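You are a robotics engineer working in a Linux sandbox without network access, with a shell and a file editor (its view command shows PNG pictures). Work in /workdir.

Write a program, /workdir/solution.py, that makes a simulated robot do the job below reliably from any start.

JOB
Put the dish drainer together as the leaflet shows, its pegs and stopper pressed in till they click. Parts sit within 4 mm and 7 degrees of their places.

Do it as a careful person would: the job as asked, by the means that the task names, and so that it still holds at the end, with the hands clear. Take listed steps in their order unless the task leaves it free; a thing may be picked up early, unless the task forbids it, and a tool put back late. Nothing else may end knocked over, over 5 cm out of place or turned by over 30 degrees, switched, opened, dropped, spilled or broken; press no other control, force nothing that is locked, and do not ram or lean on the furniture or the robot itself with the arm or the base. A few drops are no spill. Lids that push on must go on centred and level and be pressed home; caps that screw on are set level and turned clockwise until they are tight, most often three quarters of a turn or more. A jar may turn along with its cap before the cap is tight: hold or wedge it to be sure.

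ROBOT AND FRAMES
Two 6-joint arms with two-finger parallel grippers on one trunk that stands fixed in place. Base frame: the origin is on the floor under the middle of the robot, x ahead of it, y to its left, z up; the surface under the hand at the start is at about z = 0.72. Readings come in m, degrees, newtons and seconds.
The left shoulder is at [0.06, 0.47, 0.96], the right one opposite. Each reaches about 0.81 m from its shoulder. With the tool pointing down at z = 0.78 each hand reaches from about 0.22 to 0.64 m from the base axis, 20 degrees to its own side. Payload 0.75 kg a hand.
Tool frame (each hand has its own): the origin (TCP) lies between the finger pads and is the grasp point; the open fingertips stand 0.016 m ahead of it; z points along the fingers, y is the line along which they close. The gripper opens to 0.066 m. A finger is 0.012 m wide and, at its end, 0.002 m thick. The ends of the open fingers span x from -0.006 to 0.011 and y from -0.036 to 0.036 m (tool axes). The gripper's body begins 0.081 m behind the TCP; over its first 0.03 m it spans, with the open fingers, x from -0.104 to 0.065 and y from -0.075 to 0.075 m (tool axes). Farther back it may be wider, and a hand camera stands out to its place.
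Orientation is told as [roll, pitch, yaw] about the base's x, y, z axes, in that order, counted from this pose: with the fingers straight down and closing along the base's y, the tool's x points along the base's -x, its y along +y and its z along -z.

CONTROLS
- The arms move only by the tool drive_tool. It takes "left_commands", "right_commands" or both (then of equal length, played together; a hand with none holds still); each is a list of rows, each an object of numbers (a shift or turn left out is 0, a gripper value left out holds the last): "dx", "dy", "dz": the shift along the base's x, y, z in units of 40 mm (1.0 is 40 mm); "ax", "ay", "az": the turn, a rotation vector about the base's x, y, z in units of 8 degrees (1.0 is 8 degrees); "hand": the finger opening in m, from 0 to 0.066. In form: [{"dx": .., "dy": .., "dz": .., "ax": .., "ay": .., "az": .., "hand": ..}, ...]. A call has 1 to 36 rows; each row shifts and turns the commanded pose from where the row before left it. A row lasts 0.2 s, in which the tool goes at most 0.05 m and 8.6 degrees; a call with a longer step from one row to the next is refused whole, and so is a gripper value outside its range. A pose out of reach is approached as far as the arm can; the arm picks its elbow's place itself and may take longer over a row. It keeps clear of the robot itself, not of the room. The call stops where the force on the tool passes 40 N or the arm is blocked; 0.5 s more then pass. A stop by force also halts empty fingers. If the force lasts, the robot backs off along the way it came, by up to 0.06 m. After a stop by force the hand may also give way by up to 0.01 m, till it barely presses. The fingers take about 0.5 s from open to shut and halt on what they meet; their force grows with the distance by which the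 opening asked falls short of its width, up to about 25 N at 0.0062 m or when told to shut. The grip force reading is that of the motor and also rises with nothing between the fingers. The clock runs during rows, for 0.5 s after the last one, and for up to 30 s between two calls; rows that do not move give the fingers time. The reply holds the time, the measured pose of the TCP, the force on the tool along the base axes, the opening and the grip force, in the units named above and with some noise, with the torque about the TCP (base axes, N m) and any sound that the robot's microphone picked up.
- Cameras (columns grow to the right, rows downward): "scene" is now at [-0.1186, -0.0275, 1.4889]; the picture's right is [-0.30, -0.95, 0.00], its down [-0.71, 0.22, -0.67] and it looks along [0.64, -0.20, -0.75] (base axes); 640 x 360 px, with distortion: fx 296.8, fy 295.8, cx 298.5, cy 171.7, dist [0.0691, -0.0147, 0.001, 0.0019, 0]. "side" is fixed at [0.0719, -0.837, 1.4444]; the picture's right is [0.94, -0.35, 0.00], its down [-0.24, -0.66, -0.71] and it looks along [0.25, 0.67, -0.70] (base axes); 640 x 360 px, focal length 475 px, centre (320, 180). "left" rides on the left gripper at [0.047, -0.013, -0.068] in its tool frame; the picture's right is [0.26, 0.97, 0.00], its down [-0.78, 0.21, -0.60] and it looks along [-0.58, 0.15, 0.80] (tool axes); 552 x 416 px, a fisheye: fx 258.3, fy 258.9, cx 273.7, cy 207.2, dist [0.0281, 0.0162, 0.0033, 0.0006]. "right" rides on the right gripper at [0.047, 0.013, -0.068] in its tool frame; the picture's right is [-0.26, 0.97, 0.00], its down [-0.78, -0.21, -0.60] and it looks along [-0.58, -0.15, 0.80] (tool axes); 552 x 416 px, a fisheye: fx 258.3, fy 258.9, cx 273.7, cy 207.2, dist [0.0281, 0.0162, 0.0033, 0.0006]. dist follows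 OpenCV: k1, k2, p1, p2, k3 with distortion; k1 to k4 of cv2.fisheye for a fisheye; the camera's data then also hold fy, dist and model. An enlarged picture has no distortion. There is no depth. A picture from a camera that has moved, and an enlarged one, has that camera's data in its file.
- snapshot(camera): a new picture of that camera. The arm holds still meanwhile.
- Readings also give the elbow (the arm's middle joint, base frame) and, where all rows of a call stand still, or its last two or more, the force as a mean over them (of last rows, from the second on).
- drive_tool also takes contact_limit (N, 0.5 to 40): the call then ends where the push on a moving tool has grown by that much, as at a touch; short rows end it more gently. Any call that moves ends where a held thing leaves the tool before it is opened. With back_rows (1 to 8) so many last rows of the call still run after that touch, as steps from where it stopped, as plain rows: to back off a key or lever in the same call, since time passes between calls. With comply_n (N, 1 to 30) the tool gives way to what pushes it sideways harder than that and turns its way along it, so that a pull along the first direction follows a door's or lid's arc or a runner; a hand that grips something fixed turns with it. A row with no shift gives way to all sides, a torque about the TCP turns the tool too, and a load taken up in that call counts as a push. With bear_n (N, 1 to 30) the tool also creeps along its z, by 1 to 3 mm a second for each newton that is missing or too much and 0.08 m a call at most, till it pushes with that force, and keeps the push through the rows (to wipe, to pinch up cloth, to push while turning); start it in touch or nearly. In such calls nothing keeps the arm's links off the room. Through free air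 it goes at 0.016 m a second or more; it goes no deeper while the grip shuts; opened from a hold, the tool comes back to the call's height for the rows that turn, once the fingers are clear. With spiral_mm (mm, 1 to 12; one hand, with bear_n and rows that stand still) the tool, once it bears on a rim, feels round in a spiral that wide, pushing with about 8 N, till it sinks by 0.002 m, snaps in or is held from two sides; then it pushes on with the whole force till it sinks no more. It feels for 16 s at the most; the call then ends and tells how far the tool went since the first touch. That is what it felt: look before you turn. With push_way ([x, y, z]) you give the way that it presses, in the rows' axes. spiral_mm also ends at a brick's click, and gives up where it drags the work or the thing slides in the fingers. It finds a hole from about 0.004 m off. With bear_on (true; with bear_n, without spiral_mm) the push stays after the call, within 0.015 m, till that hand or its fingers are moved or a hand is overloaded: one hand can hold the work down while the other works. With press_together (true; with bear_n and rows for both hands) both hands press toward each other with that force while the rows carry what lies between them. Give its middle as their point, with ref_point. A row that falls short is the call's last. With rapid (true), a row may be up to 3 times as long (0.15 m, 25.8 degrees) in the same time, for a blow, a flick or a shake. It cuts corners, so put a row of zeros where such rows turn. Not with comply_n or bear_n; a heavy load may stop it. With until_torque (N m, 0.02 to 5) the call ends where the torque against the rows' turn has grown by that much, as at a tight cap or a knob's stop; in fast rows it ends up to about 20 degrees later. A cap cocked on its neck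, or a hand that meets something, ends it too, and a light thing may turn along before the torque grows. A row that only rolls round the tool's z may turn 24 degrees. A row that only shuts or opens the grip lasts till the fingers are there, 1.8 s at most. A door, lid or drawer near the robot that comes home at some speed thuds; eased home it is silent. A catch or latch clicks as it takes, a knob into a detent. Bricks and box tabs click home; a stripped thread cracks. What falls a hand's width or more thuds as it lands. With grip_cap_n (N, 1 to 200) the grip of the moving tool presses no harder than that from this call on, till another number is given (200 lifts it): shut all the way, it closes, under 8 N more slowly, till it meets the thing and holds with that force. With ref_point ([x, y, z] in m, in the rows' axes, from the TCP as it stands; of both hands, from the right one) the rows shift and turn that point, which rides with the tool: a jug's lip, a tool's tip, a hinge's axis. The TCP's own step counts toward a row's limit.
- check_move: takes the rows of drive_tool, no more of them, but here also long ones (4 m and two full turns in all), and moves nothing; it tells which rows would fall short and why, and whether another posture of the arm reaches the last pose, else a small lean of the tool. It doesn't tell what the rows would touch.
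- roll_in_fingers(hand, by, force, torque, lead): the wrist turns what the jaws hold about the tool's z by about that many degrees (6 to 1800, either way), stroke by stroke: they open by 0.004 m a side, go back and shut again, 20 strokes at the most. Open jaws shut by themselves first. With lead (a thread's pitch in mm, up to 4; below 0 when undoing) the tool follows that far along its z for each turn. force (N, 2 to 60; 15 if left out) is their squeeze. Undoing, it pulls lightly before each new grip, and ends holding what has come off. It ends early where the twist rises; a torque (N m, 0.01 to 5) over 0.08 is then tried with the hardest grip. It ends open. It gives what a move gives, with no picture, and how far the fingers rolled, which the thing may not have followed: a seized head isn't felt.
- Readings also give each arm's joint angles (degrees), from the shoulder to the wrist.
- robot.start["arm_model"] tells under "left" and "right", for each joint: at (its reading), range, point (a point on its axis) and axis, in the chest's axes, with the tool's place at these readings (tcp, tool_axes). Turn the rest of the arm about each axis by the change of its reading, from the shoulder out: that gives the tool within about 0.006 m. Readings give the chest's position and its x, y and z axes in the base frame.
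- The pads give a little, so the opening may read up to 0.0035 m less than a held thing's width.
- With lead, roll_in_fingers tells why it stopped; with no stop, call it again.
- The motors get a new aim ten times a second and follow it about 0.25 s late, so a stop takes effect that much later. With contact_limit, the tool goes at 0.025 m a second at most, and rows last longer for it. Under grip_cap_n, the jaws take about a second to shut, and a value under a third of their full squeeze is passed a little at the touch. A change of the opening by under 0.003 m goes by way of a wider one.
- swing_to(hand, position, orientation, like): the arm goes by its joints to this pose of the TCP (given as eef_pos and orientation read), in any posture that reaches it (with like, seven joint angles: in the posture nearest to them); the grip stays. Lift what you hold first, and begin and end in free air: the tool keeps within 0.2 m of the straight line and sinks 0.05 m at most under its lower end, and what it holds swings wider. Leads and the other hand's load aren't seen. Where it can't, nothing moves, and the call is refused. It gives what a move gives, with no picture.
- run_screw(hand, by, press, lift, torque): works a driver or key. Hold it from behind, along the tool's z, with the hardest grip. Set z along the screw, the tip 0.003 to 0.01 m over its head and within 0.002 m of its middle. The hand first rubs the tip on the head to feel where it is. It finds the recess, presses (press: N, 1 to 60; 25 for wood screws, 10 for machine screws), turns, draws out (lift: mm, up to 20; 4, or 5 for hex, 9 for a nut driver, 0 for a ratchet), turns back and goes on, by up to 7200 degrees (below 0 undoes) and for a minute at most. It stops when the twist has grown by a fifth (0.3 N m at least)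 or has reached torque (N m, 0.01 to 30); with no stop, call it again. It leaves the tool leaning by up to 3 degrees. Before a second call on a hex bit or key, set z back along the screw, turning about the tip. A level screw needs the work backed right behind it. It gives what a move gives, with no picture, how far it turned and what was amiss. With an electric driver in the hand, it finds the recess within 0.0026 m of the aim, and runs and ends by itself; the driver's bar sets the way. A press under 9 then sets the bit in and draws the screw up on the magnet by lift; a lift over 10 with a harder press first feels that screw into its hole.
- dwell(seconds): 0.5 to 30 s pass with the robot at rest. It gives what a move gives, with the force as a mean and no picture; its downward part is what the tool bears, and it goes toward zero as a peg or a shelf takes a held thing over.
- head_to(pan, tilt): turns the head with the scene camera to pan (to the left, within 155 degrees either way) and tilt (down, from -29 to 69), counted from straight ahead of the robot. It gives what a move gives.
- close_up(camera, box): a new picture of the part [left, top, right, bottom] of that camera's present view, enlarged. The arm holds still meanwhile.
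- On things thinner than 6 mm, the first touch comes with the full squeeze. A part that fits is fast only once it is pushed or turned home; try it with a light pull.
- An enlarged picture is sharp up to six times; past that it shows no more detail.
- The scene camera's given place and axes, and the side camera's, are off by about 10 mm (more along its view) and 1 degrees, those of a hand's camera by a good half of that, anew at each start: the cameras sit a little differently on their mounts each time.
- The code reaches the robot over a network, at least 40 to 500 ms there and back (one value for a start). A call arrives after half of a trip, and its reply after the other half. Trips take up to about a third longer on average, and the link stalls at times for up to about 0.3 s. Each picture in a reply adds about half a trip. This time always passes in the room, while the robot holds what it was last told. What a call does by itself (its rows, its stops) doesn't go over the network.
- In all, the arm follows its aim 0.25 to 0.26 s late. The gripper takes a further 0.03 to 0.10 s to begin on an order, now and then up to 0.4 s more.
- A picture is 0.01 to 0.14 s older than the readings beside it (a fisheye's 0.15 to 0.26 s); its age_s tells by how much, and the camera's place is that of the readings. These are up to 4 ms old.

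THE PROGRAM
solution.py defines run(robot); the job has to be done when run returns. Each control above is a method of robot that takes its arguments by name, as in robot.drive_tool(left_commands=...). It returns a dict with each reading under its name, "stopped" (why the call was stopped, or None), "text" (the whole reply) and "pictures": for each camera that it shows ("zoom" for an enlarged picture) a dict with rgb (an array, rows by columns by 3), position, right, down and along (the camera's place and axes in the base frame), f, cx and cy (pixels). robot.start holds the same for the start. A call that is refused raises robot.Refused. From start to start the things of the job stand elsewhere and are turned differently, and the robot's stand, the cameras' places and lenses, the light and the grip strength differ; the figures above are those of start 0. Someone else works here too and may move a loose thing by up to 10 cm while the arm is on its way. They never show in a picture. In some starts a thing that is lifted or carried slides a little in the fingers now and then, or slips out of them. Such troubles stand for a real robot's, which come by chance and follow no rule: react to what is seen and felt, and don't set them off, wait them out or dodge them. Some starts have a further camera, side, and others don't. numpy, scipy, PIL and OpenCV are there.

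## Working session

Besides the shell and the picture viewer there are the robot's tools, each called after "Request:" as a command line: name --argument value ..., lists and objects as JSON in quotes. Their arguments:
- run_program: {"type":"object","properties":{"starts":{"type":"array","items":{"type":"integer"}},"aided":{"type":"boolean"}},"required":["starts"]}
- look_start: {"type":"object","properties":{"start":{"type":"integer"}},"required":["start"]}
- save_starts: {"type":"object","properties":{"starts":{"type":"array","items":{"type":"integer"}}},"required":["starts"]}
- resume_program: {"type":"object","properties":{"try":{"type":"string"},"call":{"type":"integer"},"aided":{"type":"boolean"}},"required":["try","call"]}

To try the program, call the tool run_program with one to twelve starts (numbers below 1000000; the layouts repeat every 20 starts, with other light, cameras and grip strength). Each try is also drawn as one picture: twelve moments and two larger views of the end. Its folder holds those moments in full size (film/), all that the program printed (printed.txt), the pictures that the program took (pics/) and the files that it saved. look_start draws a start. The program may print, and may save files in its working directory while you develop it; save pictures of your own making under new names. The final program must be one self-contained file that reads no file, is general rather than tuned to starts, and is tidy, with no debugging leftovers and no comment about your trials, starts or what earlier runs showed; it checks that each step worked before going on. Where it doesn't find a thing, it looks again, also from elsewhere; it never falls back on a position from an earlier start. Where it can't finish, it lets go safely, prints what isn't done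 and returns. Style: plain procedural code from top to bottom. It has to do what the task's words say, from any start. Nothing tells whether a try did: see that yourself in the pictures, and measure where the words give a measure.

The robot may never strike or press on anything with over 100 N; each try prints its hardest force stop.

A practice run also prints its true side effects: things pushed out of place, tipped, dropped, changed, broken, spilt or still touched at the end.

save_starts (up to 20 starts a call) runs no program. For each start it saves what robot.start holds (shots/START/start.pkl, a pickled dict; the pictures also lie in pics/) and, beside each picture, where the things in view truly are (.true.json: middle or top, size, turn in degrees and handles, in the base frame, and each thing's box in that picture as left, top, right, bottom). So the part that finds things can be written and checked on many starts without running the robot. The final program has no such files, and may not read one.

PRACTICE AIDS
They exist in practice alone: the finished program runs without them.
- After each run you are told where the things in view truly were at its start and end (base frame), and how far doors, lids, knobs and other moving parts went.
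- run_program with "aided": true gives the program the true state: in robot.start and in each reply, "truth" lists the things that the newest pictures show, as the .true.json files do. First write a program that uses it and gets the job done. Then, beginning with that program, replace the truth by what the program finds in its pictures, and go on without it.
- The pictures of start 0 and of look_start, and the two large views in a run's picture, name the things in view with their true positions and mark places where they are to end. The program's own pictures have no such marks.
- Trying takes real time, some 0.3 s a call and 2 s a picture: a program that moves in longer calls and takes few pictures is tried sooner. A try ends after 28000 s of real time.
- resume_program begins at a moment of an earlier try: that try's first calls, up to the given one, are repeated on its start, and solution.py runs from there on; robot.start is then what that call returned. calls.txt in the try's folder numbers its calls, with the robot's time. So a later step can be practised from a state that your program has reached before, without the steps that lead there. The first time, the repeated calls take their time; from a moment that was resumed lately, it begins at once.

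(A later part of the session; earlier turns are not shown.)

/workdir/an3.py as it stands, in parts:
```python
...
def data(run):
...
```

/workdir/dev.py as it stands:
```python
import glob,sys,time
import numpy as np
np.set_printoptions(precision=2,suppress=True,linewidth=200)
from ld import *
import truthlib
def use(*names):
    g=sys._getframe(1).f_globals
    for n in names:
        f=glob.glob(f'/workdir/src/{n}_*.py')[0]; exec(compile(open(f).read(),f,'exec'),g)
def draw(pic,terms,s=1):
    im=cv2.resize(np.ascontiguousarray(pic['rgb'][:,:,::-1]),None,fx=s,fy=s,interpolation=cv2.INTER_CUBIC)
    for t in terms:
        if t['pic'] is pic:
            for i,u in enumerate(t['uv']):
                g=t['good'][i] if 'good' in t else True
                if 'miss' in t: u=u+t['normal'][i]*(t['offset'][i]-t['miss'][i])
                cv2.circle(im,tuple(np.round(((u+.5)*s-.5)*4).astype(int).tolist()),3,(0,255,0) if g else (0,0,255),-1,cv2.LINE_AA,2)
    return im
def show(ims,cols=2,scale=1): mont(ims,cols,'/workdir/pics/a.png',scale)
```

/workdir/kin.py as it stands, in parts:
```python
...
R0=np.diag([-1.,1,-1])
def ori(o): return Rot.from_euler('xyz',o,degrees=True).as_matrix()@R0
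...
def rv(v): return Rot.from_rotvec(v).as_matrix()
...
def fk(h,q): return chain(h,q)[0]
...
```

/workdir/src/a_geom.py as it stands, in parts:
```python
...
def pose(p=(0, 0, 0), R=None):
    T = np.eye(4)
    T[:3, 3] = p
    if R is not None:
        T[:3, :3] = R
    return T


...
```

```bash
cd /workdir && cat > an7.py <<'E'
from an3 import *
d=data('008')
segs=[(5,15),(17,27),(29,39),(41,51),(53,63),(65,75)]
def test(name,fq):
    res=[]
    for h in d:
        for a,b in segs:
            E=[]
            for q,c,*_ in d[h][a:b]:
                C=fq(fk(h,c));A=fk(h,q)
                E.append(np.r_[(C-A)[:3,3]*1e3,Rot.from_matrix(C[:3,:3]@A[:3,:3].T).as_rotvec(degrees=True)])
            E=np.array(E);t=np.c_[np.ones(len(E)),np.arange(len(E))];res.append(E-t@np.linalg.lstsq(t,E,rcond=None)[0])
    print(name,np.vstack(res).std(0).round(3))
rq=lambda v,s:np.round(np.array(v)/s)*s
test('none',lambda T:T)
for s in (.0005,.001,.002): test(f'pos{s}',lambda T:pose(T[:3,:3],rq(T[:3,3],s)))
for s in (.5,.573,1):
    test(f'euler{s}',lambda T:pose(ori(rq(Rot.from_matrix(T[:3,:3]@R0).as_euler('xyz',degrees=True),s)),T[:3,3]))
    test(f'eulerraw{s}',lambda T:pose(Rot.from_euler('xyz',rq(Rot.from_matrix(T[:3,:3]).as_euler('xyz',degrees=True),s),degrees=True).as_matrix(),T[:3,3]))
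    test(f'rotvec{s}',lambda T:pose(rv(rq(Rot.from_matrix(T[:3,:3]@R0).as_rotvec(),np.radians(s)))@R0,T[:3,3]))
for s in (.005,.01): test(f'quat{s}',lambda T:pose(Rot.from_quat(rq(Rot.from_matrix(T[:3,:3]).as_quat(),s)).as_matrix(),T[:3,3]))
f=lambda v:' '.join('%7.2f'%x for x in v)
for q,c,*_ in d['right'][5:52]:
    A,C=fk('right',q),fk('right',c)
    print(f(C[:3,3]*1e3),'|',f(A[:3,3]*1e3),'|',f(Rot.from_matrix(C[:3,:3]@R0).as_euler('xyz',degrees=True)),'|',f(Rot.from_matrix(A[:3,:3]@R0).as_euler('xyz',degrees=True)))
E
python an7.py
```

```text
none [0.29 0.33 0.34 0.11 0.11 0.11]
pos0.0005 [0.32 0.37 0.37 0.11 0.11 0.11]
pos0.001 [0.38 0.34 0.45 0.11 0.11 0.11]
pos0.002 [0.56 0.51 0.63 0.11 0.11 0.11]
euler0.5 [0.29 0.33 0.34 0.15 0.17 0.19]
eulerraw0.5 [0.29 0.33 0.34 0.15 0.17 0.19]
rotvec0.5 [0.29 0.33 0.34 0.15 0.19 0.18]
euler0.573 [0.29 0.33 0.34 0.19 0.18 0.19]
eulerraw0.573 [0.29 0.33 0.34 0.19 0.19 0.2 ]
rotvec0.573 [0.29 0.33 0.34 0.18 0.17 0.17]
euler1 [0.29 0.33 0.34 0.29 0.27 0.31]
eulerraw1 [0.29 0.33 0.34 0.29 0.27 0.31]
rotvec1 [0.29 0.33 0.34 0.28 0.26 0.27]
quat0.005 [0.29 0.33 0.34 0.19 0.18 0.19]
quat0.01 [0.29 0.33 0.34 0.32 0.35 0.31]
 497.43 -188.05  883.39 |  493.59 -191.50  876.41 |    1.94  -26.47   32.89 |    1.91  -25.56   32.98
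 496.94 -187.03  882.94 |  493.40 -190.43  875.89 |    2.09  -26.37   32.79 |    1.83  -25.40   32.98
 496.44 -186.02  882.50 |  493.32 -189.41  876.10 |    2.25  -26.27   32.69 |    1.99  -25.18   32.88
 495.95 -185.00  882.06 |  492.78 -188.91  875.22 |    2.40  -26.17   32.59 |    1.98  -25.04   32.96
 495.45 -183.98  881.62 |  492.30 -187.52  875.52 |    2.55  -26.06   32.49 |    2.08  -25.07   32.91
 494.94 -182.97  881.18 |  491.30 -185.72  874.68 |    2.70  -25.96   32.39 |    2.89  -25.01   32.44
 494.44 -181.95  880.74 |  491.40 -185.58  874.50 |    2.85  -25.85   32.29 |    2.88  -24.99   32.46
 493.93 -180.94  880.30 |  490.51 -184.11  874.60 |    3.00  -25.75   32.19 |    2.94  -25.00   32.53
 493.41 -179.93  879.86 |  490.27 -183.71  873.41 |    3.14  -25.64   32.10 |    3.25  -24.74   31.83
 492.90 -178.91  879.41 |  489.79 -182.43  873.01 |    3.29  -25.54   32.00 |    3.31  -24.71   31.85
 492.90 -178.91  879.41 |  489.95 -182.31  873.02 |    3.29  -25.54   32.00 |    3.30  -24.74   31.87
 492.90 -178.91  879.41 |  490.18 -181.90  873.10 |    3.29  -25.54   32.00 |    3.29  -24.77   31.91
 495.89 -190.82  896.09 |  492.49 -191.82  874.10 |    1.45  -27.78   33.41 |    1.81  -25.20   33.25
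 497.29 -193.88  897.40 |  493.34 -194.79  875.08 |    0.97  -28.07   33.73 |    1.24  -25.40   33.58
 498.66 -196.94  898.70 |  494.20 -197.50  876.42 |    0.49  -28.36   34.05 |    0.83  -25.61   33.75
 500.00 -200.00  900.00 |  496.09 -200.41  877.60 |   -0.00  -28.65   34.38 |    0.33  -25.76   34.50
 501.31 -203.06  901.30 |  497.22 -203.37  879.90 |   -0.49  -28.93   34.71 |   -0.21  -25.99   34.83
 502.59 -206.13  902.61 |  498.92 -207.09  881.98 |   -0.99  -29.20   35.05 |   -0.71  -26.39   35.13
 503.84 -209.20  903.91 |  500.31 -209.89  882.39 |   -1.50  -29.47   35.39 |   -1.07  -26.66   35.19
 505.07 -212.26  905.22 |  501.81 -212.51  884.20 |   -2.01  -29.73   35.74 |   -1.48  -26.95   35.42
 506.26 -215.33  906.52 |  502.56 -216.14  884.74 |   -2.53  -29.99   36.10 |   -2.07  -27.16   36.24
 507.43 -218.40  907.82 |  503.50 -218.78  886.51 |   -3.05  -30.24   36.46 |   -2.42  -27.38   36.43
 507.43 -218.40  907.82 |  503.37 -218.90  886.50 |   -3.05  -30.24   36.46 |   -2.42  -27.38   36.43
 507.43 -218.40  907.82 |  503.21 -219.31  886.71 |   -3.05  -30.24   36.46 |   -2.42  -27.44   36.40
 505.71 -206.40  891.36 |  502.70 -210.89  886.01 |   -0.90  -28.21   34.80 |   -1.29  -27.37   35.21
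 504.40 -203.34  890.03 |  501.51 -206.92  884.00 |   -0.41  -27.93   34.47 |   -0.37  -27.10   34.68
 503.06 -200.28  888.70 |  500.06 -203.81  882.73 |    0.07  -27.65   34.15 |   -0.06  -26.89   34.51
 501.70 -197.22  887.37 |  498.80 -201.20  881.21 |    0.55  -27.36   33.82 |    0.54  -26.36   33.60
 500.30 -194.16  886.04 |  497.79 -197.79  880.32 |    1.02  -27.07   33.51 |    0.71  -26.15   33.76
 498.88 -191.10  884.71 |  495.83 -194.70  879.69 |    1.48  -26.78   33.19 |    1.07  -25.88   33.50
 497.43 -188.05  883.39 |  494.96 -191.54  877.53 |    1.94  -26.47   32.89 |    1.99  -25.64   33.02
 495.95 -185.00  882.06 |  492.97 -189.00  877.01 |    2.40  -26.17   32.59 |    2.23  -25.42   32.95
 494.44 -181.95  880.74 |  490.95 -185.49  875.48 |    2.85  -25.85   32.29 |    2.63  -24.96   32.31
 492.90 -178.91  879.41 |  489.87 -181.32  873.83 |    3.29  -25.54   32.00 |    2.87  -24.66   32.23
 492.90 -178.91  879.41 |  489.98 -180.92  874.04 |    3.29  -25.54   32.00 |    2.89  -24.69   32.24
 492.90 -178.91  879.41 |  490.13 -180.31  874.30 |    3.29  -25.54   32.00 |    2.89  -24.74   32.29
 495.89 -190.82  896.09 |  491.90 -190.89  875.60 |    1.45  -27.78   33.41 |    1.72  -25.01   33.41
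 496.36 -191.84  896.53 |  492.50 -192.21  875.81 |    1.29  -27.87   33.51 |    1.60  -25.09   33.55
 496.83 -192.86  896.96 |  492.73 -192.89  875.80 |    1.13  -27.97   33.62 |    1.61  -25.07   33.57
 497.29 -193.88  897.40 |  493.98 -194.21  876.22 |    0.97  -28.07   33.73 |    0.96  -25.34   33.96
 497.75 -194.90  897.83 |  494.21 -194.71  876.30 |    0.81  -28.17   33.83 |    0.98  -25.34   33.88
 498.21 -195.92  898.26 |  494.61 -195.70  876.62 |    0.65  -28.27   33.94 |    0.93  -25.35   33.87
 498.66 -196.94  898.70 |  495.48 -196.30  876.72 |    0.49  -28.36   34.05 |    0.90  -25.78   33.91
 499.11 -197.96  899.13 |  495.71 -197.28  877.07 |    0.33  -28.46   34.16 |    0.81  -25.79   34.03
 499.56 -198.98  899.57 |  496.10 -198.70  877.10 |    0.16  -28.55   34.27 |    0.44  -25.69   34.32
 500.00 -200.00  900.00 |  496.31 -199.08  877.38 |   -0.00  -28.65   34.38 |    0.36  -25.71   34.37
 500.00 -200.00  900.00 |  496.77 -199.42  877.60 |   -0.00  -28.65   34.38 |    0.35  -25.70   34.32
```

```bash
cd /workdir && ls && wc -l src/* && cat src/a_geom.py
```

```text
an1.py
an2.py
an3.py
an4.py
an5.py
an6.py
an7.py
ba2.py
ba_base.py
ba_f.py
ba_fing.py
ba_p.py
dev.py
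explib.py
explib2.py
kin.py
ld.py
mont.py
mos.pkl
mos.py
pics
runs
sba.py
shots
solution.py
src
start0
t.py
truthlib.py
views.pkl
vis0.py
viscore.py
   78 src/a_geom.py
  116 src/b_shape.py
  240 src/d_vision.py
  434 total
import numpy as np
import cv2
from scipy.spatial import ConvexHull

cv2.setNumThreads(1)
RNG = np.random.default_rng(1)
MM = 0.001
DEG = np.pi / 180
EX, EY, EZ = np.eye(3)


# ---------------------------------------------------------------- geometry

def unit(v):
    v = np.asarray(v, float)
    return v / (np.linalg.norm(v, axis=-1, keepdims=True) + 1e-12)


def rot(v):
    """Rotation matrix of a rotation vector."""
    return cv2.Rodrigues(np.array(v, float))[0]


def rotvec(R):
    """Rotation vector of a rotation matrix."""
    w = np.array([R[2, 1] - R[1, 2], R[0, 2] - R[2, 0], R[1, 0] - R[0, 1]]) / 2
    s, c = np.linalg.norm(w), (np.trace(R[:3, :3]) - 1) / 2
    if s < 1e-3 and c < 0:
        return cv2.Rodrigues(np.array(R[:3, :3]))[0].ravel()
    return w * (np.arctan2(s, c) / s if s > 1e-12 else 1.0)


def pose(p=(0, 0, 0), R=None):
    T = np.eye(4)
    T[:3, 3] = p
    if R is not None:
        T[:3, :3] = R
    return T


def turned(v):
    return pose(R=rot(v))


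def inv(T):
    return pose(-T[:3, :3].T @ T[:3, 3], T[:3, :3].T)


def apply(T, P):
    return np.asarray(P, float) @ T[:3, :3].T + T[:3, 3]


def nudged(T, x):
    """T shifted by x[:3] and turned about its own origin by x[3:6], both in the outer frame."""
    return pose(T[:3, 3] + x[:3], rot(x[3:6]) @ T[:3, :3])


def shifted(T, d):
    return pose(T[:3, 3] + d, T[:3, :3])


def difference(A, B):
    """The x for which nudged(B, x) is A."""
    return np.r_[A[:3, 3] - B[:3, 3], rotvec(A[:3, :3] @ B[:3, :3].T)]


def angle(a, b):
    return np.arccos(np.clip(unit(a) @ unit(b), -1, 1))


def turn_between(a, b):
    """The smallest rotation that takes direction a to direction b."""
    return rot(unit(np.cross(a, b)) * angle(a, b))


def spread(*groups):
    """A diagonal square root of a covariance, from groups of standard deviations."""
    return np.diag(np.concatenate([np.atleast_1d(g) for g in groups]).astype(float))
```

```bash
cd /workdir && cat src/b_shape.py && cat src/d_vision.py
```

```text
# ---------------------------------------------------------------- shapes
# A shape is a set of convex solids and of edge samples. A sample is a row of: point, tangent,
# the normals of the two faces that meet there, a direction to the marked side, and its kind.
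# The marked side is the brighter one (LIGHT), the more teal one (TEAL), the more yellow one
# (WOOD) or the less yellow one (GREY); a PLAIN edge may be any change of colour.

LIGHT, TEAL, WOOD, GREY, PLAIN = range(5)


def box(centre, size):
    corners = np.array([[x, y, z] for x in (-.5, .5) for y in (-.5, .5) for z in (-.5, .5)])
    return np.array(centre) + corners * size


def circle(r, z, centre=(0, 0), n=32):
    a = np.arange(n) * 2 * np.pi / n
    return np.c_[centre[0] + r * np.cos(a), centre[1] + r * np.sin(a), np.full(n, z)]


def lathe(profile, centre=(0, 0), n=32):
    return np.vstack([circle(r, z, centre, n) for r, z in profile])


def rounded(sx, sy, r, z, centre=(0, 0), n=6):
    """A rectangle with round corners, anticlockwise."""
    points = []
    for k, (i, j) in enumerate(((1, 1), (-1, 1), (-1, -1), (1, -1))):
        for a in (np.linspace(0, 1, n) + k) * np.pi / 2 if r else [0]:
            points.append([centre[0] + i * (sx / 2 - r) + r * np.cos(a),
                           centre[1] + j * (sy / 2 - r) + r * np.sin(a), z])
    return np.array(points)


def samples_along(a, b, step, *rest):
    n = max(1, round(np.linalg.norm(b - a) / step))
    t = (np.arange(n)[:, None] + .5) / n
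    return np.c_[a + t * (b - a), np.tile(np.hstack([unit(b - a), *rest]), (n, 1))]


def marks(loop, kind, inside, step=2 * MM, normal=EZ):
    """Samples round an anticlockwise loop on a face; inside tells where its marked side is."""
    rows = []
    for a, b in zip(loop, np.roll(loop, -1, 0)):
        side = np.cross(normal, unit(b - a)) * (1 if inside else -1)
        rows.append(samples_along(a, b, step, normal, normal, side, kind))
    return np.vstack(rows)


def outline(points, kind, step=2 * MM):
    """Samples on the edges of a convex solid, of which a view uses those on its silhouette."""
    hull = ConvexHull(points)
    rows = []
    for i, neighbours in enumerate(hull.neighbors):
        for k, j in enumerate(neighbours):
            n1, n2 = hull.equations[i, :3], hull.equations[j, :3]
            if j > i and n1 @ n2 < .9999:
                a, b = points[np.delete(hull.simplices[i], k)]
                rows.append(samples_along(a, b, step, n1, n2, -unit(n1 + n2), kind))
    return np.vstack(rows)


def shape(solids, edges=()):
    planes = [np.unique(ConvexHull(s).equations.round(6), axis=0) for s in solids]
    centres = np.array([(s.min(0) + s.max(0)) / 2 for s in solids])
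    radii = np.array([np.linalg.norm(s - c, axis=1).max() for s, c in zip(solids, centres)])
    return dict(points=np.vstack(solids), planes=planes, centres=centres, radii=radii,
                edges=np.vstack(edges) if len(edges) else np.zeros((0, 16)))


def blocked(body, eye, points, reach, grow):
    """Which rays from eye to points meet the body before reach (1 is at the point)."""
    rays = points - eye
    along = unit(rays)
    offsets = body['centres'] - eye
    off_axis = (offsets ** 2).sum(1) - (along @ offsets.T) ** 2
    near = off_axis < (body['radii'] + abs(grow)) ** 2
    hit = np.zeros(len(points), bool)
    reach = np.broadcast_to(reach, len(points))
    for k in np.flatnonzero(near.any(0)):
        index = np.flatnonzero(near[:, k] & ~hit)
        planes = body['planes'][k]
        rate = rays[index] @ planes[:, :3].T
        t = (grow - planes[:, :3] @ eye - planes[:, 3]) / np.where(abs(rate) < 1e-12, 1e-12, rate)
        enter = np.where(rate <= -1e-12, t, 0).max(1)
        leave = np.where(rate > -1e-12, t, 1e9).min(1)
        hit[index] = (enter < leave) & (enter < reach[index]) & (leave > 0)
    return hit


def clearance(body, points, far=.03):
    """About how far each point is outside the body, up to far."""
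    gap = np.full(len(points), far)
    distance = (points ** 2).sum(1)[:, None] - 2 * points @ body['centres'].T + (body['centres'] ** 2).sum(1)
    near = distance < (body['radii'] + far) ** 2
    for k in np.flatnonzero(near.any(0)):
        planes, index = body['planes'][k], near[:, k]
        gap[index] = np.minimum(gap[index], (points[index] @ planes[:, :3].T + planes[:, 3]).max(1))
    return gap


def tube(path, radius, kind, n=16, step=2 * MM):
    """The solids and the edge samples of a wire along a path in the x-z plane."""
    tangents = unit(np.gradient(np.vstack([[0, 0, 0], np.cumsum(unit(np.diff(path, axis=0)), 0)]), axis=0))
    a = np.arange(n)[:, None] * 2 * np.pi / n
    rings, before, after = ([np.cos(a + d) * EY + np.sin(a + d) * np.cross(EY, t) for t in tangents]
                            for d in (0, -np.pi / n, np.pi / n))
    solids, rows = [], []
    for i in range(len(path) - 1):
        start, end = path[i] + radius * rings[i], path[i + 1] + radius * rings[i + 1]
        solids.append(np.vstack([start, end]))
        for k in range(n):
            n1, n2 = (unit(v[i][k] + v[i + 1][k]) for v in (before, after))
            rows.append(samples_along(start[k], end[k], step, n1, n2, -unit(n1 + n2), kind))
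    return solids, rows


# ---------------------------------------------------------------- fitting shapes to pictures

def camera_pose(pic):
    u, _, v = np.linalg.svd(np.array([pic['right'], pic['down'], pic['along']], float).T)
    return pose(pic['position'], u @ v)


def project(pic, P):
    """Pixels of points given in the camera's frame."""
    x, y, z = P[..., 0], P[..., 1], P[..., 2]
    if pic.get('model') == 'fisheye':
        k = pic['dist']
        r = np.hypot(x, y) + 1e-12
        t = np.arctan2(r, z)
        s = t * (1 + t ** 2 * (k[0] + t ** 2 * (k[1] + t ** 2 * (k[2] + t ** 2 * k[3])))) / r
        a, b = x * s, y * s
    else:
        z = np.maximum(z, 1e-3)
        a, b = x / z, y / z
        if pic.get('dist') is not None:
            k1, k2, p1, p2, k3 = pic['dist']
            r = np.minimum(a * a + b * b, 3.0)
            s = 1 + r * (k1 + r * (k2 + r * k3))
            a, b = (a * s + 2 * p1 * a * b + p2 * (r + 2 * a * a),
                    b * s + p1 * (r + 2 * b * b) + 2 * p2 * a * b)
    return np.stack([pic['f'] * a + pic['cx'] - .5, pic.get('fy', pic['f']) * b + pic['cy'] - .5], -1)


def in_picture(pic, uv, margin=4):
    height, width = pic['rgb'].shape[:2]
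    inside = ((uv > margin) & (uv < np.array([width, height]) - 1 - margin)).all(-1)
    if pic.get('model') == 'fisheye':
        inside &= np.linalg.norm(uv - [pic['cx'], pic['cy']], axis=-1) < 1.08 * pic['f']
    return inside


def hues(rgb):
    """Brightness, and how teal and how yellow, along the last axis."""
    r, g, b = rgb[..., 0], rgb[..., 1], rgb[..., 2]
    total = r + g + b + 25
    return total, (g + b - 2 * r) / total, (r + g - 2 * b) / total


def smoothed(pic):
    if 'smooth' not in pic:
        pic['smooth'] = cv2.GaussianBlur(np.asarray(pic['rgb'], np.float32), (0, 0), .7)
    return pic['smooth']


def visible_samples(pic, camera, things, k, most):
    """The edge samples of things[k] that this picture should show."""
    body, T = things[k]
    rows = body['edges']
    eye = apply(inv(T), camera[:3, 3])
    view = unit(eye - rows[:, :3])
    a, b = (rows[:, 6:9] * view).sum(1), (rows[:, 9:12] * view).sum(1)
    is_mark = (rows[:, 6:9] == rows[:, 9:12]).all(1)
    keep = np.where(is_mark, a > .15, a * b < 0) & (abs((rows[:, 3:6] * view).sum(1)) < .997)
    rows, is_mark = rows[keep], is_mark[keep]
    keep = in_picture(pic, project(pic, apply(inv(camera) @ T, rows[:, :3])))
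    rows, is_mark = rows[keep], is_mark[keep]
    if len(rows) > 2 * most:
        keep = np.linspace(0, len(rows) - 1, 2 * most).astype(int)
        rows, is_mark = rows[keep], is_mark[keep]
    rows = rows[~blocked(body, eye, rows[:, :3], np.where(is_mark, .999, 1e3), -.25 * MM)]
    for j, (other, U) in enumerate(things):
        if j != k and len(rows):
            to_other = inv(U) @ T
            rows = rows[~blocked(other, apply(to_other, eye), apply(to_other, rows[:, :3]), .995,
                                 other.get('slack', .3 * MM))]
    return rows[np.linspace(0, len(rows) - 1, min(len(rows), most)).astype(int)]


def edge_terms(pics, scene, x, wanted, most):
    """For each picture and wanted thing: pixels, normals and the pixels' derivatives by x."""
    steps = [scene(x)] + [scene(x + 1e-3 * e) for e in np.eye(len(x))]
    cameras, things = steps[0]
    terms = []
    for i, pic in enumerate(pics):
        for k in wanted:
            rows = visible_samples(pic, cameras[i], things, k, most)
            if len(rows) < 3:
                continue
            views = np.array([inv(c[i]) @ t[k][1] for c, t in steps])
            all_uv = project(pic, rows[:, :3] @ views[:, :3, :3].transpose(0, 2, 1) + views[:, None, :3, 3])
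            uv = all_uv[0]
            tangent = unit(project(pic, apply(views[0], rows[:, :3] + 1e-4 * rows[:, 3:6])) - uv)
            side = project(pic, apply(views[0], rows[:, :3] + 1e-4 * rows[:, 12:15])) - uv
            normal = tangent[:, ::-1] * [1, -1]
            normal *= np.where((normal * side).sum(1) < 0, -1, 1)[:, None]
            depth = np.linalg.norm(apply(views[0], rows[:, :3]), axis=1)
            terms.append(dict(pic=pic, view=i, thing=k, uv=uv, normal=normal, rows=rows,
                              kind=rows[:, 15].astype(int), scale=pic['f'] / depth,
                              J=((all_uv[1:] - uv) / 1e-3).transpose(1, 2, 0)))
    return terms


def edge_offsets(term, radius):
    """For each sample, the way to the best edge along its normal, and that edge's strength."""
    uv, normal, kind = term['uv'], term['normal'], term['kind'][:, None]
    half = int(np.ceil(radius.max())) + 3
    d = np.arange(-half, half + 1)
    line = uv[:, None] + d[:, None] * normal[:, None]
    profile = 0
    for along in (-1.5, 0, 1.5):
        at = (line + along * (normal[:, ::-1] * [1, -1])[:, None]).astype(np.float32)
        profile = profile + cv2.remap(smoothed(term['pic']), at, None, cv2.INTER_LINEAR,
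                                      borderMode=cv2.BORDER_REPLICATE) / 3
    total, teal, yellow = hues(profile)
    change = (profile[:, 3:-1] - profile[:, 1:-3]) / 2
    size = np.linalg.norm(change, axis=2) * 3 ** .5
    size = np.where(kind == LIGHT, np.maximum(change.sum(2), 0), size)
    teal, yellow = teal[:, 4:] - teal[:, :-4], yellow[:, 4:] - yellow[:, :-4]
    gate = np.select([kind == TEAL, kind == WOOD, kind == GREY], [teal / .25, yellow / .06, -yellow / .06], 1)
    contrast = size / total[:, 2:-2]
    strength = (contrast / (contrast + .02) * np.clip(gate, 0, 1))[:, 1:-1]
    before, here, after = size[:, :-2], size[:, 1:-1], size[:, 2:]
    offset = d[3:-3] + np.clip((before - after) / (2 * (before - 2 * here + after) - 1e-9), -.5, .5)
    merit = strength * np.exp(-(offset / radius[:, None]) ** 2) * ((here > before) & (here >= after))
    merit *= abs(offset) <= radius[:, None]
    best = np.arange(len(uv)), merit.argmax(1)
    return offset[best], np.where(merit[best] > 0, strength[best], 0)


def edge_maps(pic, kind, shrink):
    """Edge strength of one kind for twelve directions of the normal, in a smaller picture."""
    key = 'maps', kind, shrink
    if key not in pic:
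        fine = max(1, shrink // 2)
        image = cv2.resize(smoothed(pic), None, fx=1 / fine, fy=1 / fine, interpolation=cv2.INTER_AREA)
        total, teal, yellow = hues(image)
        layers = {LIGHT: [np.log(total)], TEAL: [teal * .4], WOOD: [yellow], GREY: [-yellow],
                  PLAIN: [np.log(total), yellow]}[kind]
        slopes = [(cv2.Sobel(v, -1, 1, 0) / 8, cv2.Sobel(v, -1, 0, 1) / 8) for v in layers]
        size = (int(np.ceil(pic['rgb'].shape[1] / shrink)), int(np.ceil(pic['rgb'].shape[0] / shrink)))
        maps = []
        for a in np.arange(12) * np.pi / 6:
            c, s = np.float32(np.cos(a)), np.float32(np.sin(a))
            across = [gx * c + gy * s for gx, gy in slopes]
            across = sum(map(abs, across)) if kind == PLAIN else across[0]
            across = np.maximum(across - 1.2 * sum(abs(gy * c - gx * s) for gx, gy in slopes) - .002, 0)
            small = cv2.resize(across / (across + .02), size, interpolation=cv2.INTER_AREA)
            maps.append(np.sqrt(cv2.GaussianBlur(small, (0, 0), .7)))
        maps = np.array(maps)
        maps[:, [0, -1]] = maps[:, :, [0, -1]] = maps.mean()
        pic[key] = maps
    return pic[key]


def map_scores(pic, kind, normal, uv, shrink):
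    """Edge strength at the pixels uv, whose last but one axis runs over the samples."""
    score = np.zeros(uv.shape[:-1], np.float32)
    direction = np.round(np.arctan2(normal[..., 1], normal[..., 0]) * 6 / np.pi).astype(int) % 12
    for k in np.unique(kind):
        maps, chosen = edge_maps(pic, k, shrink), kind == k
        column = np.clip(((uv[..., chosen, 0] + .5) / shrink).astype(int), 0, maps.shape[2] - 1)
        row = np.clip(((uv[..., chosen, 1] + .5) / shrink).astype(int), 0, maps.shape[1] - 1)
        score[..., chosen] = maps[direction[..., chosen], row, column]
    return score


def rough_search(pics, scene, x, wanted):
    """A random search over x, from coarse to fine, for the best overall match of edges."""
    terms = edge_terms(pics, scene, x, wanted, 130)
    if not terms:
        return x
    motion = np.concatenate([np.einsum('nk,nkd->nd', t['normal'], t['J']) for t in terms])
    strengths, axes = np.linalg.eigh(motion.T @ motion / len(motion))
    pixels = np.sqrt(np.maximum(strengths, 1e-9))
    shrink = int(2 ** np.clip(np.round(np.log2(pixels.max() / 3)), 1, 4))
    crowd = RNG.normal(size=(1500, len(x))) * 1.1 * (pixels > .4 * shrink) @ axes.T
    crowd[0] = 0
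    while True:
        for narrow in (1.0, .6, .4):
            score = sum(map_scores(t['pic'], t['kind'], t['normal'],
                                   t['uv'] + (crowd @ t['J'].reshape(-1, len(x)).T).reshape(len(crowd), -1, 2),
                                   shrink).sum(1) for t in terms) / len(motion)
            best = crowd[np.argsort(.002 * ((x + crowd) ** 2).sum(1) - score)[:30]]
            step = np.minimum(narrow * shrink * .7 / pixels, .5 * narrow)
            crowd = np.r_[best, np.repeat(best, 10, 0) + RNG.normal(size=(300, len(x))) * step @ axes.T]
        if shrink <= 2:
            return x + best[0]
        shrink //= 2


def fit(pics, scene, root, wanted, rough=True, start=None):
    """Fits the unknowns of scene(x) -> (camera poses, things) to the pictures.

    root is the square root of their covariance beforehand. Gives x, its new root, and for each
    wanted thing how many of its samples lie on an edge and how many were looked at."""
    def scaled(z):
        return scene(root @ z)

    z = np.zeros(root.shape[1]) if start is None else np.linalg.lstsq(root, start, rcond=None)[0]
    if rough:
        z = rough_search(pics, scaled, z, wanted)
    information = np.eye(len(z))
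    for radius in (6, 4, 2.5, 2):
        terms = edge_terms(pics, scaled, z, wanted, 350)
        if not terms:
            break
        for t in terms:
            t['noise'] = np.hypot(.35, .1 * MM * t['scale'])
            t['offset'], t['strength'] = edge_offsets(t, radius * t['noise'] / .45)
        A = np.concatenate([np.einsum('nk,nkd->nd', t['normal'], t['J']) for t in terms])
        offset, strength, noise = (np.concatenate([t[k] for t in terms]) for k in ('offset', 'strength', 'noise'))
        step = np.zeros(len(z))
        for width in (2.0, 1.4, 1.0, .7):
            miss = (offset - A @ step) / noise
            weight = .15 * strength ** 2 / noise ** 2 / (1 + (miss / (width * radius)) ** 2) ** 2
            information = A.T @ (A * weight[:, None]) + np.eye(len(z))
            step = np.linalg.solve(information, A.T @ (weight * offset) - z)
        z = z + step
        for t in terms:
            t['miss'] = t['offset'] - np.einsum('nk,nkd->nd', t['normal'], t['J']) @ step
            t['good'] = (abs(t['miss']) < 2.2 * t['noise']) & (t['strength'] > .25)
    good = {k: sum(int(t['good'].sum()) for t in terms if t['thing'] == k) for k in wanted}
    seen = {k: sum(len(t['good']) for t in terms if t['thing'] == k) for k in wanted}
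    return dict(x=root @ z, root=root @ np.linalg.cholesky(np.linalg.inv(information)), odd=np.linalg.norm(z),
                good=good, seen=seen, share={k: good[k] / max(seen[k], 1) for k in wanted}, terms=terms)


def mosaic(tiles):
    """One wide picture from enlarged pictures of the same camera."""
    f = tiles[0]['f']
    low = np.min([[-t['cx'] * f / t['f'], -t['cy'] * f / t['f']] for t in tiles], 0)
    high = np.max([(np.array(t['rgb'].shape[1::-1]) - [t['cx'], t['cy']]) * f / t['f'] for t in tiles], 0)
    size = tuple(int(v) for v in high - low)
    total, weights = np.zeros((*size[::-1], 3), np.float32), np.zeros((*size[::-1], 1), np.float32)
    for t in tiles:
        s = f / t['f']
        M = np.c_[s * np.eye(2), -low - .5 - s * (np.array([t['cx'], t['cy']]) - .5)]
        rows, columns = (np.minimum(np.arange(n), np.arange(n)[::-1]) for n in t['rgb'].shape[:2])
        weight = cv2.warpAffine(np.minimum.outer(rows, columns).astype(np.float32), M, size)[..., None]
        total += weight * cv2.warpAffine(np.ascontiguousarray(t['rgb']), M, size, flags=cv2.INTER_CUBIC,
                                         borderMode=cv2.BORDER_REPLICATE)
        weights += weight
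    return dict(tiles[0], rgb=(total / (weights + 1e-6)).astype(np.uint8), cx=-low[0], cy=-low[1])
```

View /workdir/start0/pics/000_scene.png

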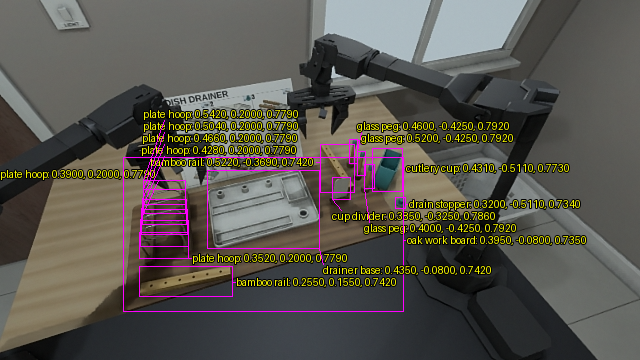

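```bash
cd /workdir && cat kin.py explib.py explib2.py dev.py ld.py truthlib.py
```

```text
import numpy as np,pickle
from scipy.spatial.transform import Rotation as Rot
R0=np.diag([-1.,1,-1])
def ori(o): return Rot.from_euler('xyz',o,degrees=True).as_matrix()@R0
def pose(R,p):
    T=np.eye(4);T[:3,:3]=R;T[:3,3]=p;return T
def rv(v): return Rot.from_rotvec(v).as_matrix()
def fk_model(m,q7):
    T=np.eye(4)
    for a,p,ax,q in zip(m['at'],m['point'],m['axis'],q7):
        ax=np.array(ax)
        if not ax.any(): continue
        R=rv(ax/np.linalg.norm(ax)*np.radians(q-a)); T=T@pose(R,np.array(p)-R@p)
    return pose(np.eye(3),[0,0,.96])@T@pose(np.array(m['tool_axes']).T,m['tcp'])
SH={'left':np.array([.06,.47,.96]),'right':np.array([.06,-.47,.96])}
def Rz(a):c,s=np.cos(a),np.sin(a);return np.array([[c,-s,0],[s,c,0],[0,0,1.]])
def Ry(a):c,s=np.cos(a),np.sin(a);return np.array([[c,0,s],[0,1.,0],[-s,0,c]])
def Rx(a):c,s=np.cos(a),np.sin(a);return np.array([[1.,0,0],[0,c,-s],[0,s,c]])
LU=np.hypot(.0595,.3);AU=np.arctan2(.0595,.3)
def chain(h,q):
    R=Rz(q[0]);p=SH[h];P=[p,p];A=[R[:,2],R[:,1]]
    R=R@Ry(q[1]);p=p+R@[.0595,0,.3];P+=[p];A+=[R[:,1]]
    R=R@Ry(q[2]);p=p+R@[0,0,.3];P+=[p];A+=[R[:,2]]
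    R=R@Rz(q[3]);P+=[p];A+=[R[:,1]]
    R=R@Ry(q[4]);P+=[p];A+=[R[:,2]]
    R=R@Rz(q[5])
    return pose(R,p+R[:,2]*.1998),np.array(P),np.array(A)
def fk(h,q): return chain(h,q)[0]
def jac(h,q):
    T,P,A=chain(h,q); return np.vstack([np.cross(A,T[:3,3]-P).T,A.T])
def ik(h,T,near=None):
    w=T[:3,3]-T[:3,2]*.1998-SH[h];d=np.linalg.norm(w)
    c=(d*d-LU*LU-.09)/(2*LU*.3)
    if abs(c)>1: return None
    b=np.arccos(c);q1=np.arctan2(w[1],w[0])
    q2=np.arctan2(np.hypot(w[0],w[1]),w[2])-np.arctan2(.3*np.sin(b),LU+.3*c)-AU
    q3=b+AU
    M=(Rz(q1)@Ry(q2+q3)).T@T[:3,:3]
    return np.array([q1,q2,q3,np.arctan2(M[1,2],M[0,2]),np.arccos(np.clip(M[2,2],-1,1)),np.arctan2(M[2,1],-M[2,0])])
def qread(h,r):
    q=np.radians(np.delete(r[h+'_joint angles'],2))
    return q*([-1,1,1,-1,1,-1] if h=='left' else 1)
def tread(h,r): return pose(ori(r[h+'_orientation']),r[h+'_eef_pos'])
import numpy as np, pickle
from scipy.spatial.transform import Rotation as Rot
R0=np.diag([-1.,1,-1])
def ori(o): return Rot.from_euler('xyz',o,degrees=True).as_matrix()@R0
LOG=[]; st={}; RB=[]
def strip(r):
    d={k:v for k,v in r.items() if k!='pictures'}
    d['pictures']={c:{a:b for a,b in p.items() if a!='rgb'} for c,p in r.get('pictures',{}).items()}
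    return d
def call(name,**kw):
    r=getattr(RB[0],name)(**kw)
    LOG.append((name,kw,strip(r)))
    st.update(r)
    return r
def go(h,p,o,**kw):
    p0=np.array(st[h+'_eef_pos']);Rc=ori(st[h+'_orientation'])
    d=np.array(p)-p0; w=Rot.from_matrix(ori(o)@Rc.T).as_rotvec(degrees=True)
    n=int(max(np.linalg.norm(d)/.03,np.linalg.norm(w)/7))+1
    row=dict(zip(('dx','dy','dz','ax','ay','az'),map(float,np.r_[d/.04/n,w/8/n])))
    r=call('drive_tool',**{h+'_commands':[row]*n},**kw)
    print(len(LOG),'go',h,p,o,'->',r[h+'_eef_pos'],r[h+'_orientation'],r[h+'_contact_force'],r['clock'],r['stopped'])
    return r
def look(h,boxes=()):
    call('snapshot',camera=h)
    for b in boxes: call('close_up',camera=h,box=b)
def run(robot):
    RB[:]=[robot]; st.update(robot.start)
    try: main()
    finally: pickle.dump(LOG,open('log.pkl','wb'))
CMD={};Q={}
def rows_to(h,qs):
    rows=[]
    for q in qs:
        T=fk(h,q);C=CMD[h]
        v=np.r_[(T[:3,3]-C[:3,3])/.04,Rot.from_matrix(T[:3,:3]@C[:3,:3].T).as_rotvec(degrees=True)/8]
        rows.append(dict(zip(('dx','dy','dz','ax','ay','az'),map(float,v))));CMD[h]=T
    return rows
def ik2(h,T):
    q=ik(h,T)
    if q is None: return None
    if abs(q[3])>np.pi/2:
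        q[3]-=np.pi*np.sign(q[3]);q[4]*=-1;q[5]-=np.pi*np.sign(q[5])
    return q
def jmove(tg,n=None,extra=0,hand=None):
    if n is None:
        n=1
        for h in tg:
            while True:
                Ts=[fk(h,Q[h]+(tg[h]-Q[h])*i/n) for i in range(n+1)]
                if max(max(np.linalg.norm(a[:3,3]-b[:3,3])/.04,Rot.from_matrix(a[:3,:3]@b[:3,:3].T).magnitude()/.13) for a,b in zip(Ts,Ts[1:]))<1 and np.abs(tg[h]-Q[h]).max()/n<.14: break
                n+=1
    kw={h+'_commands':rows_to(h,[Q[h]+(tg[h]-Q[h])*(i+1)/n for i in range(n)])+[{} for _ in range(extra)] for h in tg}
    if hand is not None:
        for v in kw.values(): v[0]['hand']=hand
    Q.update(tg)
    for i in range(0,n+extra,36): r=call('drive_tool',**{k:v[i:i+36] for k,v in kw.items()})
    for h in tg:
        e=np.degrees(qread(h,r)-Q[h])
        if np.abs(e).max()>4 or r['stopped']: print(len(LOG),'OFF',h,np.degrees(Q[h]).round(),e.round(1),r['stopped'])
    return r
def park():
    for h,sg in (('left',1),('right',-1)):
        r=call('swing_to',hand=h,position=[.33,sg*.6,1.05],orientation=[0,0,0])
        CMD[h]=pose(R0,[.33,sg*.6,1.05]);Q[h]=ik(h,CMD[h])
def aim(h,p,az,tilt,spin):
    return pose(Rz(az)@Ry(-tilt)@Rz(spin)@R0,p)
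def zoomat(cam,P,half):
    c=PIC[cam];T=campose(c);u=proj(c,app(inv(T),P));H,W=c['rgb'].shape[:2]
    hw=half*c['f']/np.linalg.norm(P-T[:3,3]);hh=hw*H/W
    u=np.clip(u,[hw,hh],[W-hw,H-hh])
    return call('close_up',camera=cam,box=[int(u[0]-hw),int(u[1]-hh),int(u[0]+hw),int(u[1]+hh)])
PIC={}
def snap(cam):
    PIC[cam]=call('snapshot',camera=cam)['pictures'][cam]
import glob,sys,time
import numpy as np
np.set_printoptions(precision=2,suppress=True,linewidth=200)
from ld import *
import truthlib
def use(*names):
    g=sys._getframe(1).f_globals
    for n in names:
        f=glob.glob(f'/workdir/src/{n}_*.py')[0]; exec(compile(open(f).read(),f,'exec'),g)
def draw(pic,terms,s=1):
    im=cv2.resize(np.ascontiguousarray(pic['rgb'][:,:,::-1]),None,fx=s,fy=s,interpolation=cv2.INTER_CUBIC)
    for t in terms:
        if t['pic'] is pic:
            for i,u in enumerate(t['uv']):
                g=t['good'][i] if 'good' in t else True
                if 'miss' in t: u=u+t['normal'][i]*(t['offset'][i]-t['miss'][i])
                cv2.circle(im,tuple(np.round(((u+.5)*s-.5)*4).astype(int).tolist()),3,(0,255,0) if g else (0,0,255),-1,cv2.LINE_AA,2)
    return im
def show(ims,cols=2,scale=1): mont(ims,cols,'/workdir/pics/a.png',scale)
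import glob,json,pickle,cv2,numpy as np,os
from mont import mont
def loadrun(name,rgb=True):
    d=glob.glob('/workdir/runs/'+name+'*')[0]
    L=pickle.load(open(d+'/log.pkl','rb'))
    fs=[f for f in sorted(glob.glob(d+'/pics/*.png'),key=lambda f:int(os.path.basename(f).split('_')[0])) if not os.path.basename(f).startswith('000')]
    out=[];k=0;last={}
    for i,(n,kw,r) in enumerate(L):
        last.update(r)
        for cam,c in r['pictures'].items():
            c=dict(c);c['file']=fs[k];k+=1
            if rgb:c['rgb']=cv2.imread(c['file'])[:,:,::-1].copy()
            c['cam']=kw['camera'];c['zoom']=cam=='zoom';c['read']=dict(last);c['call']=i+1
            out.append(c)
    return out,L
import json,pickle,glob
def things(i):
    th={}
    for f in glob.glob(f'/workdir/shots/{i}/pics/*.true.json'):
        for t in json.load(open(f))['things']:
            th[(t['name'],tuple(t['centre']))]=t
    return [th[k] for k in sorted(th)]
```

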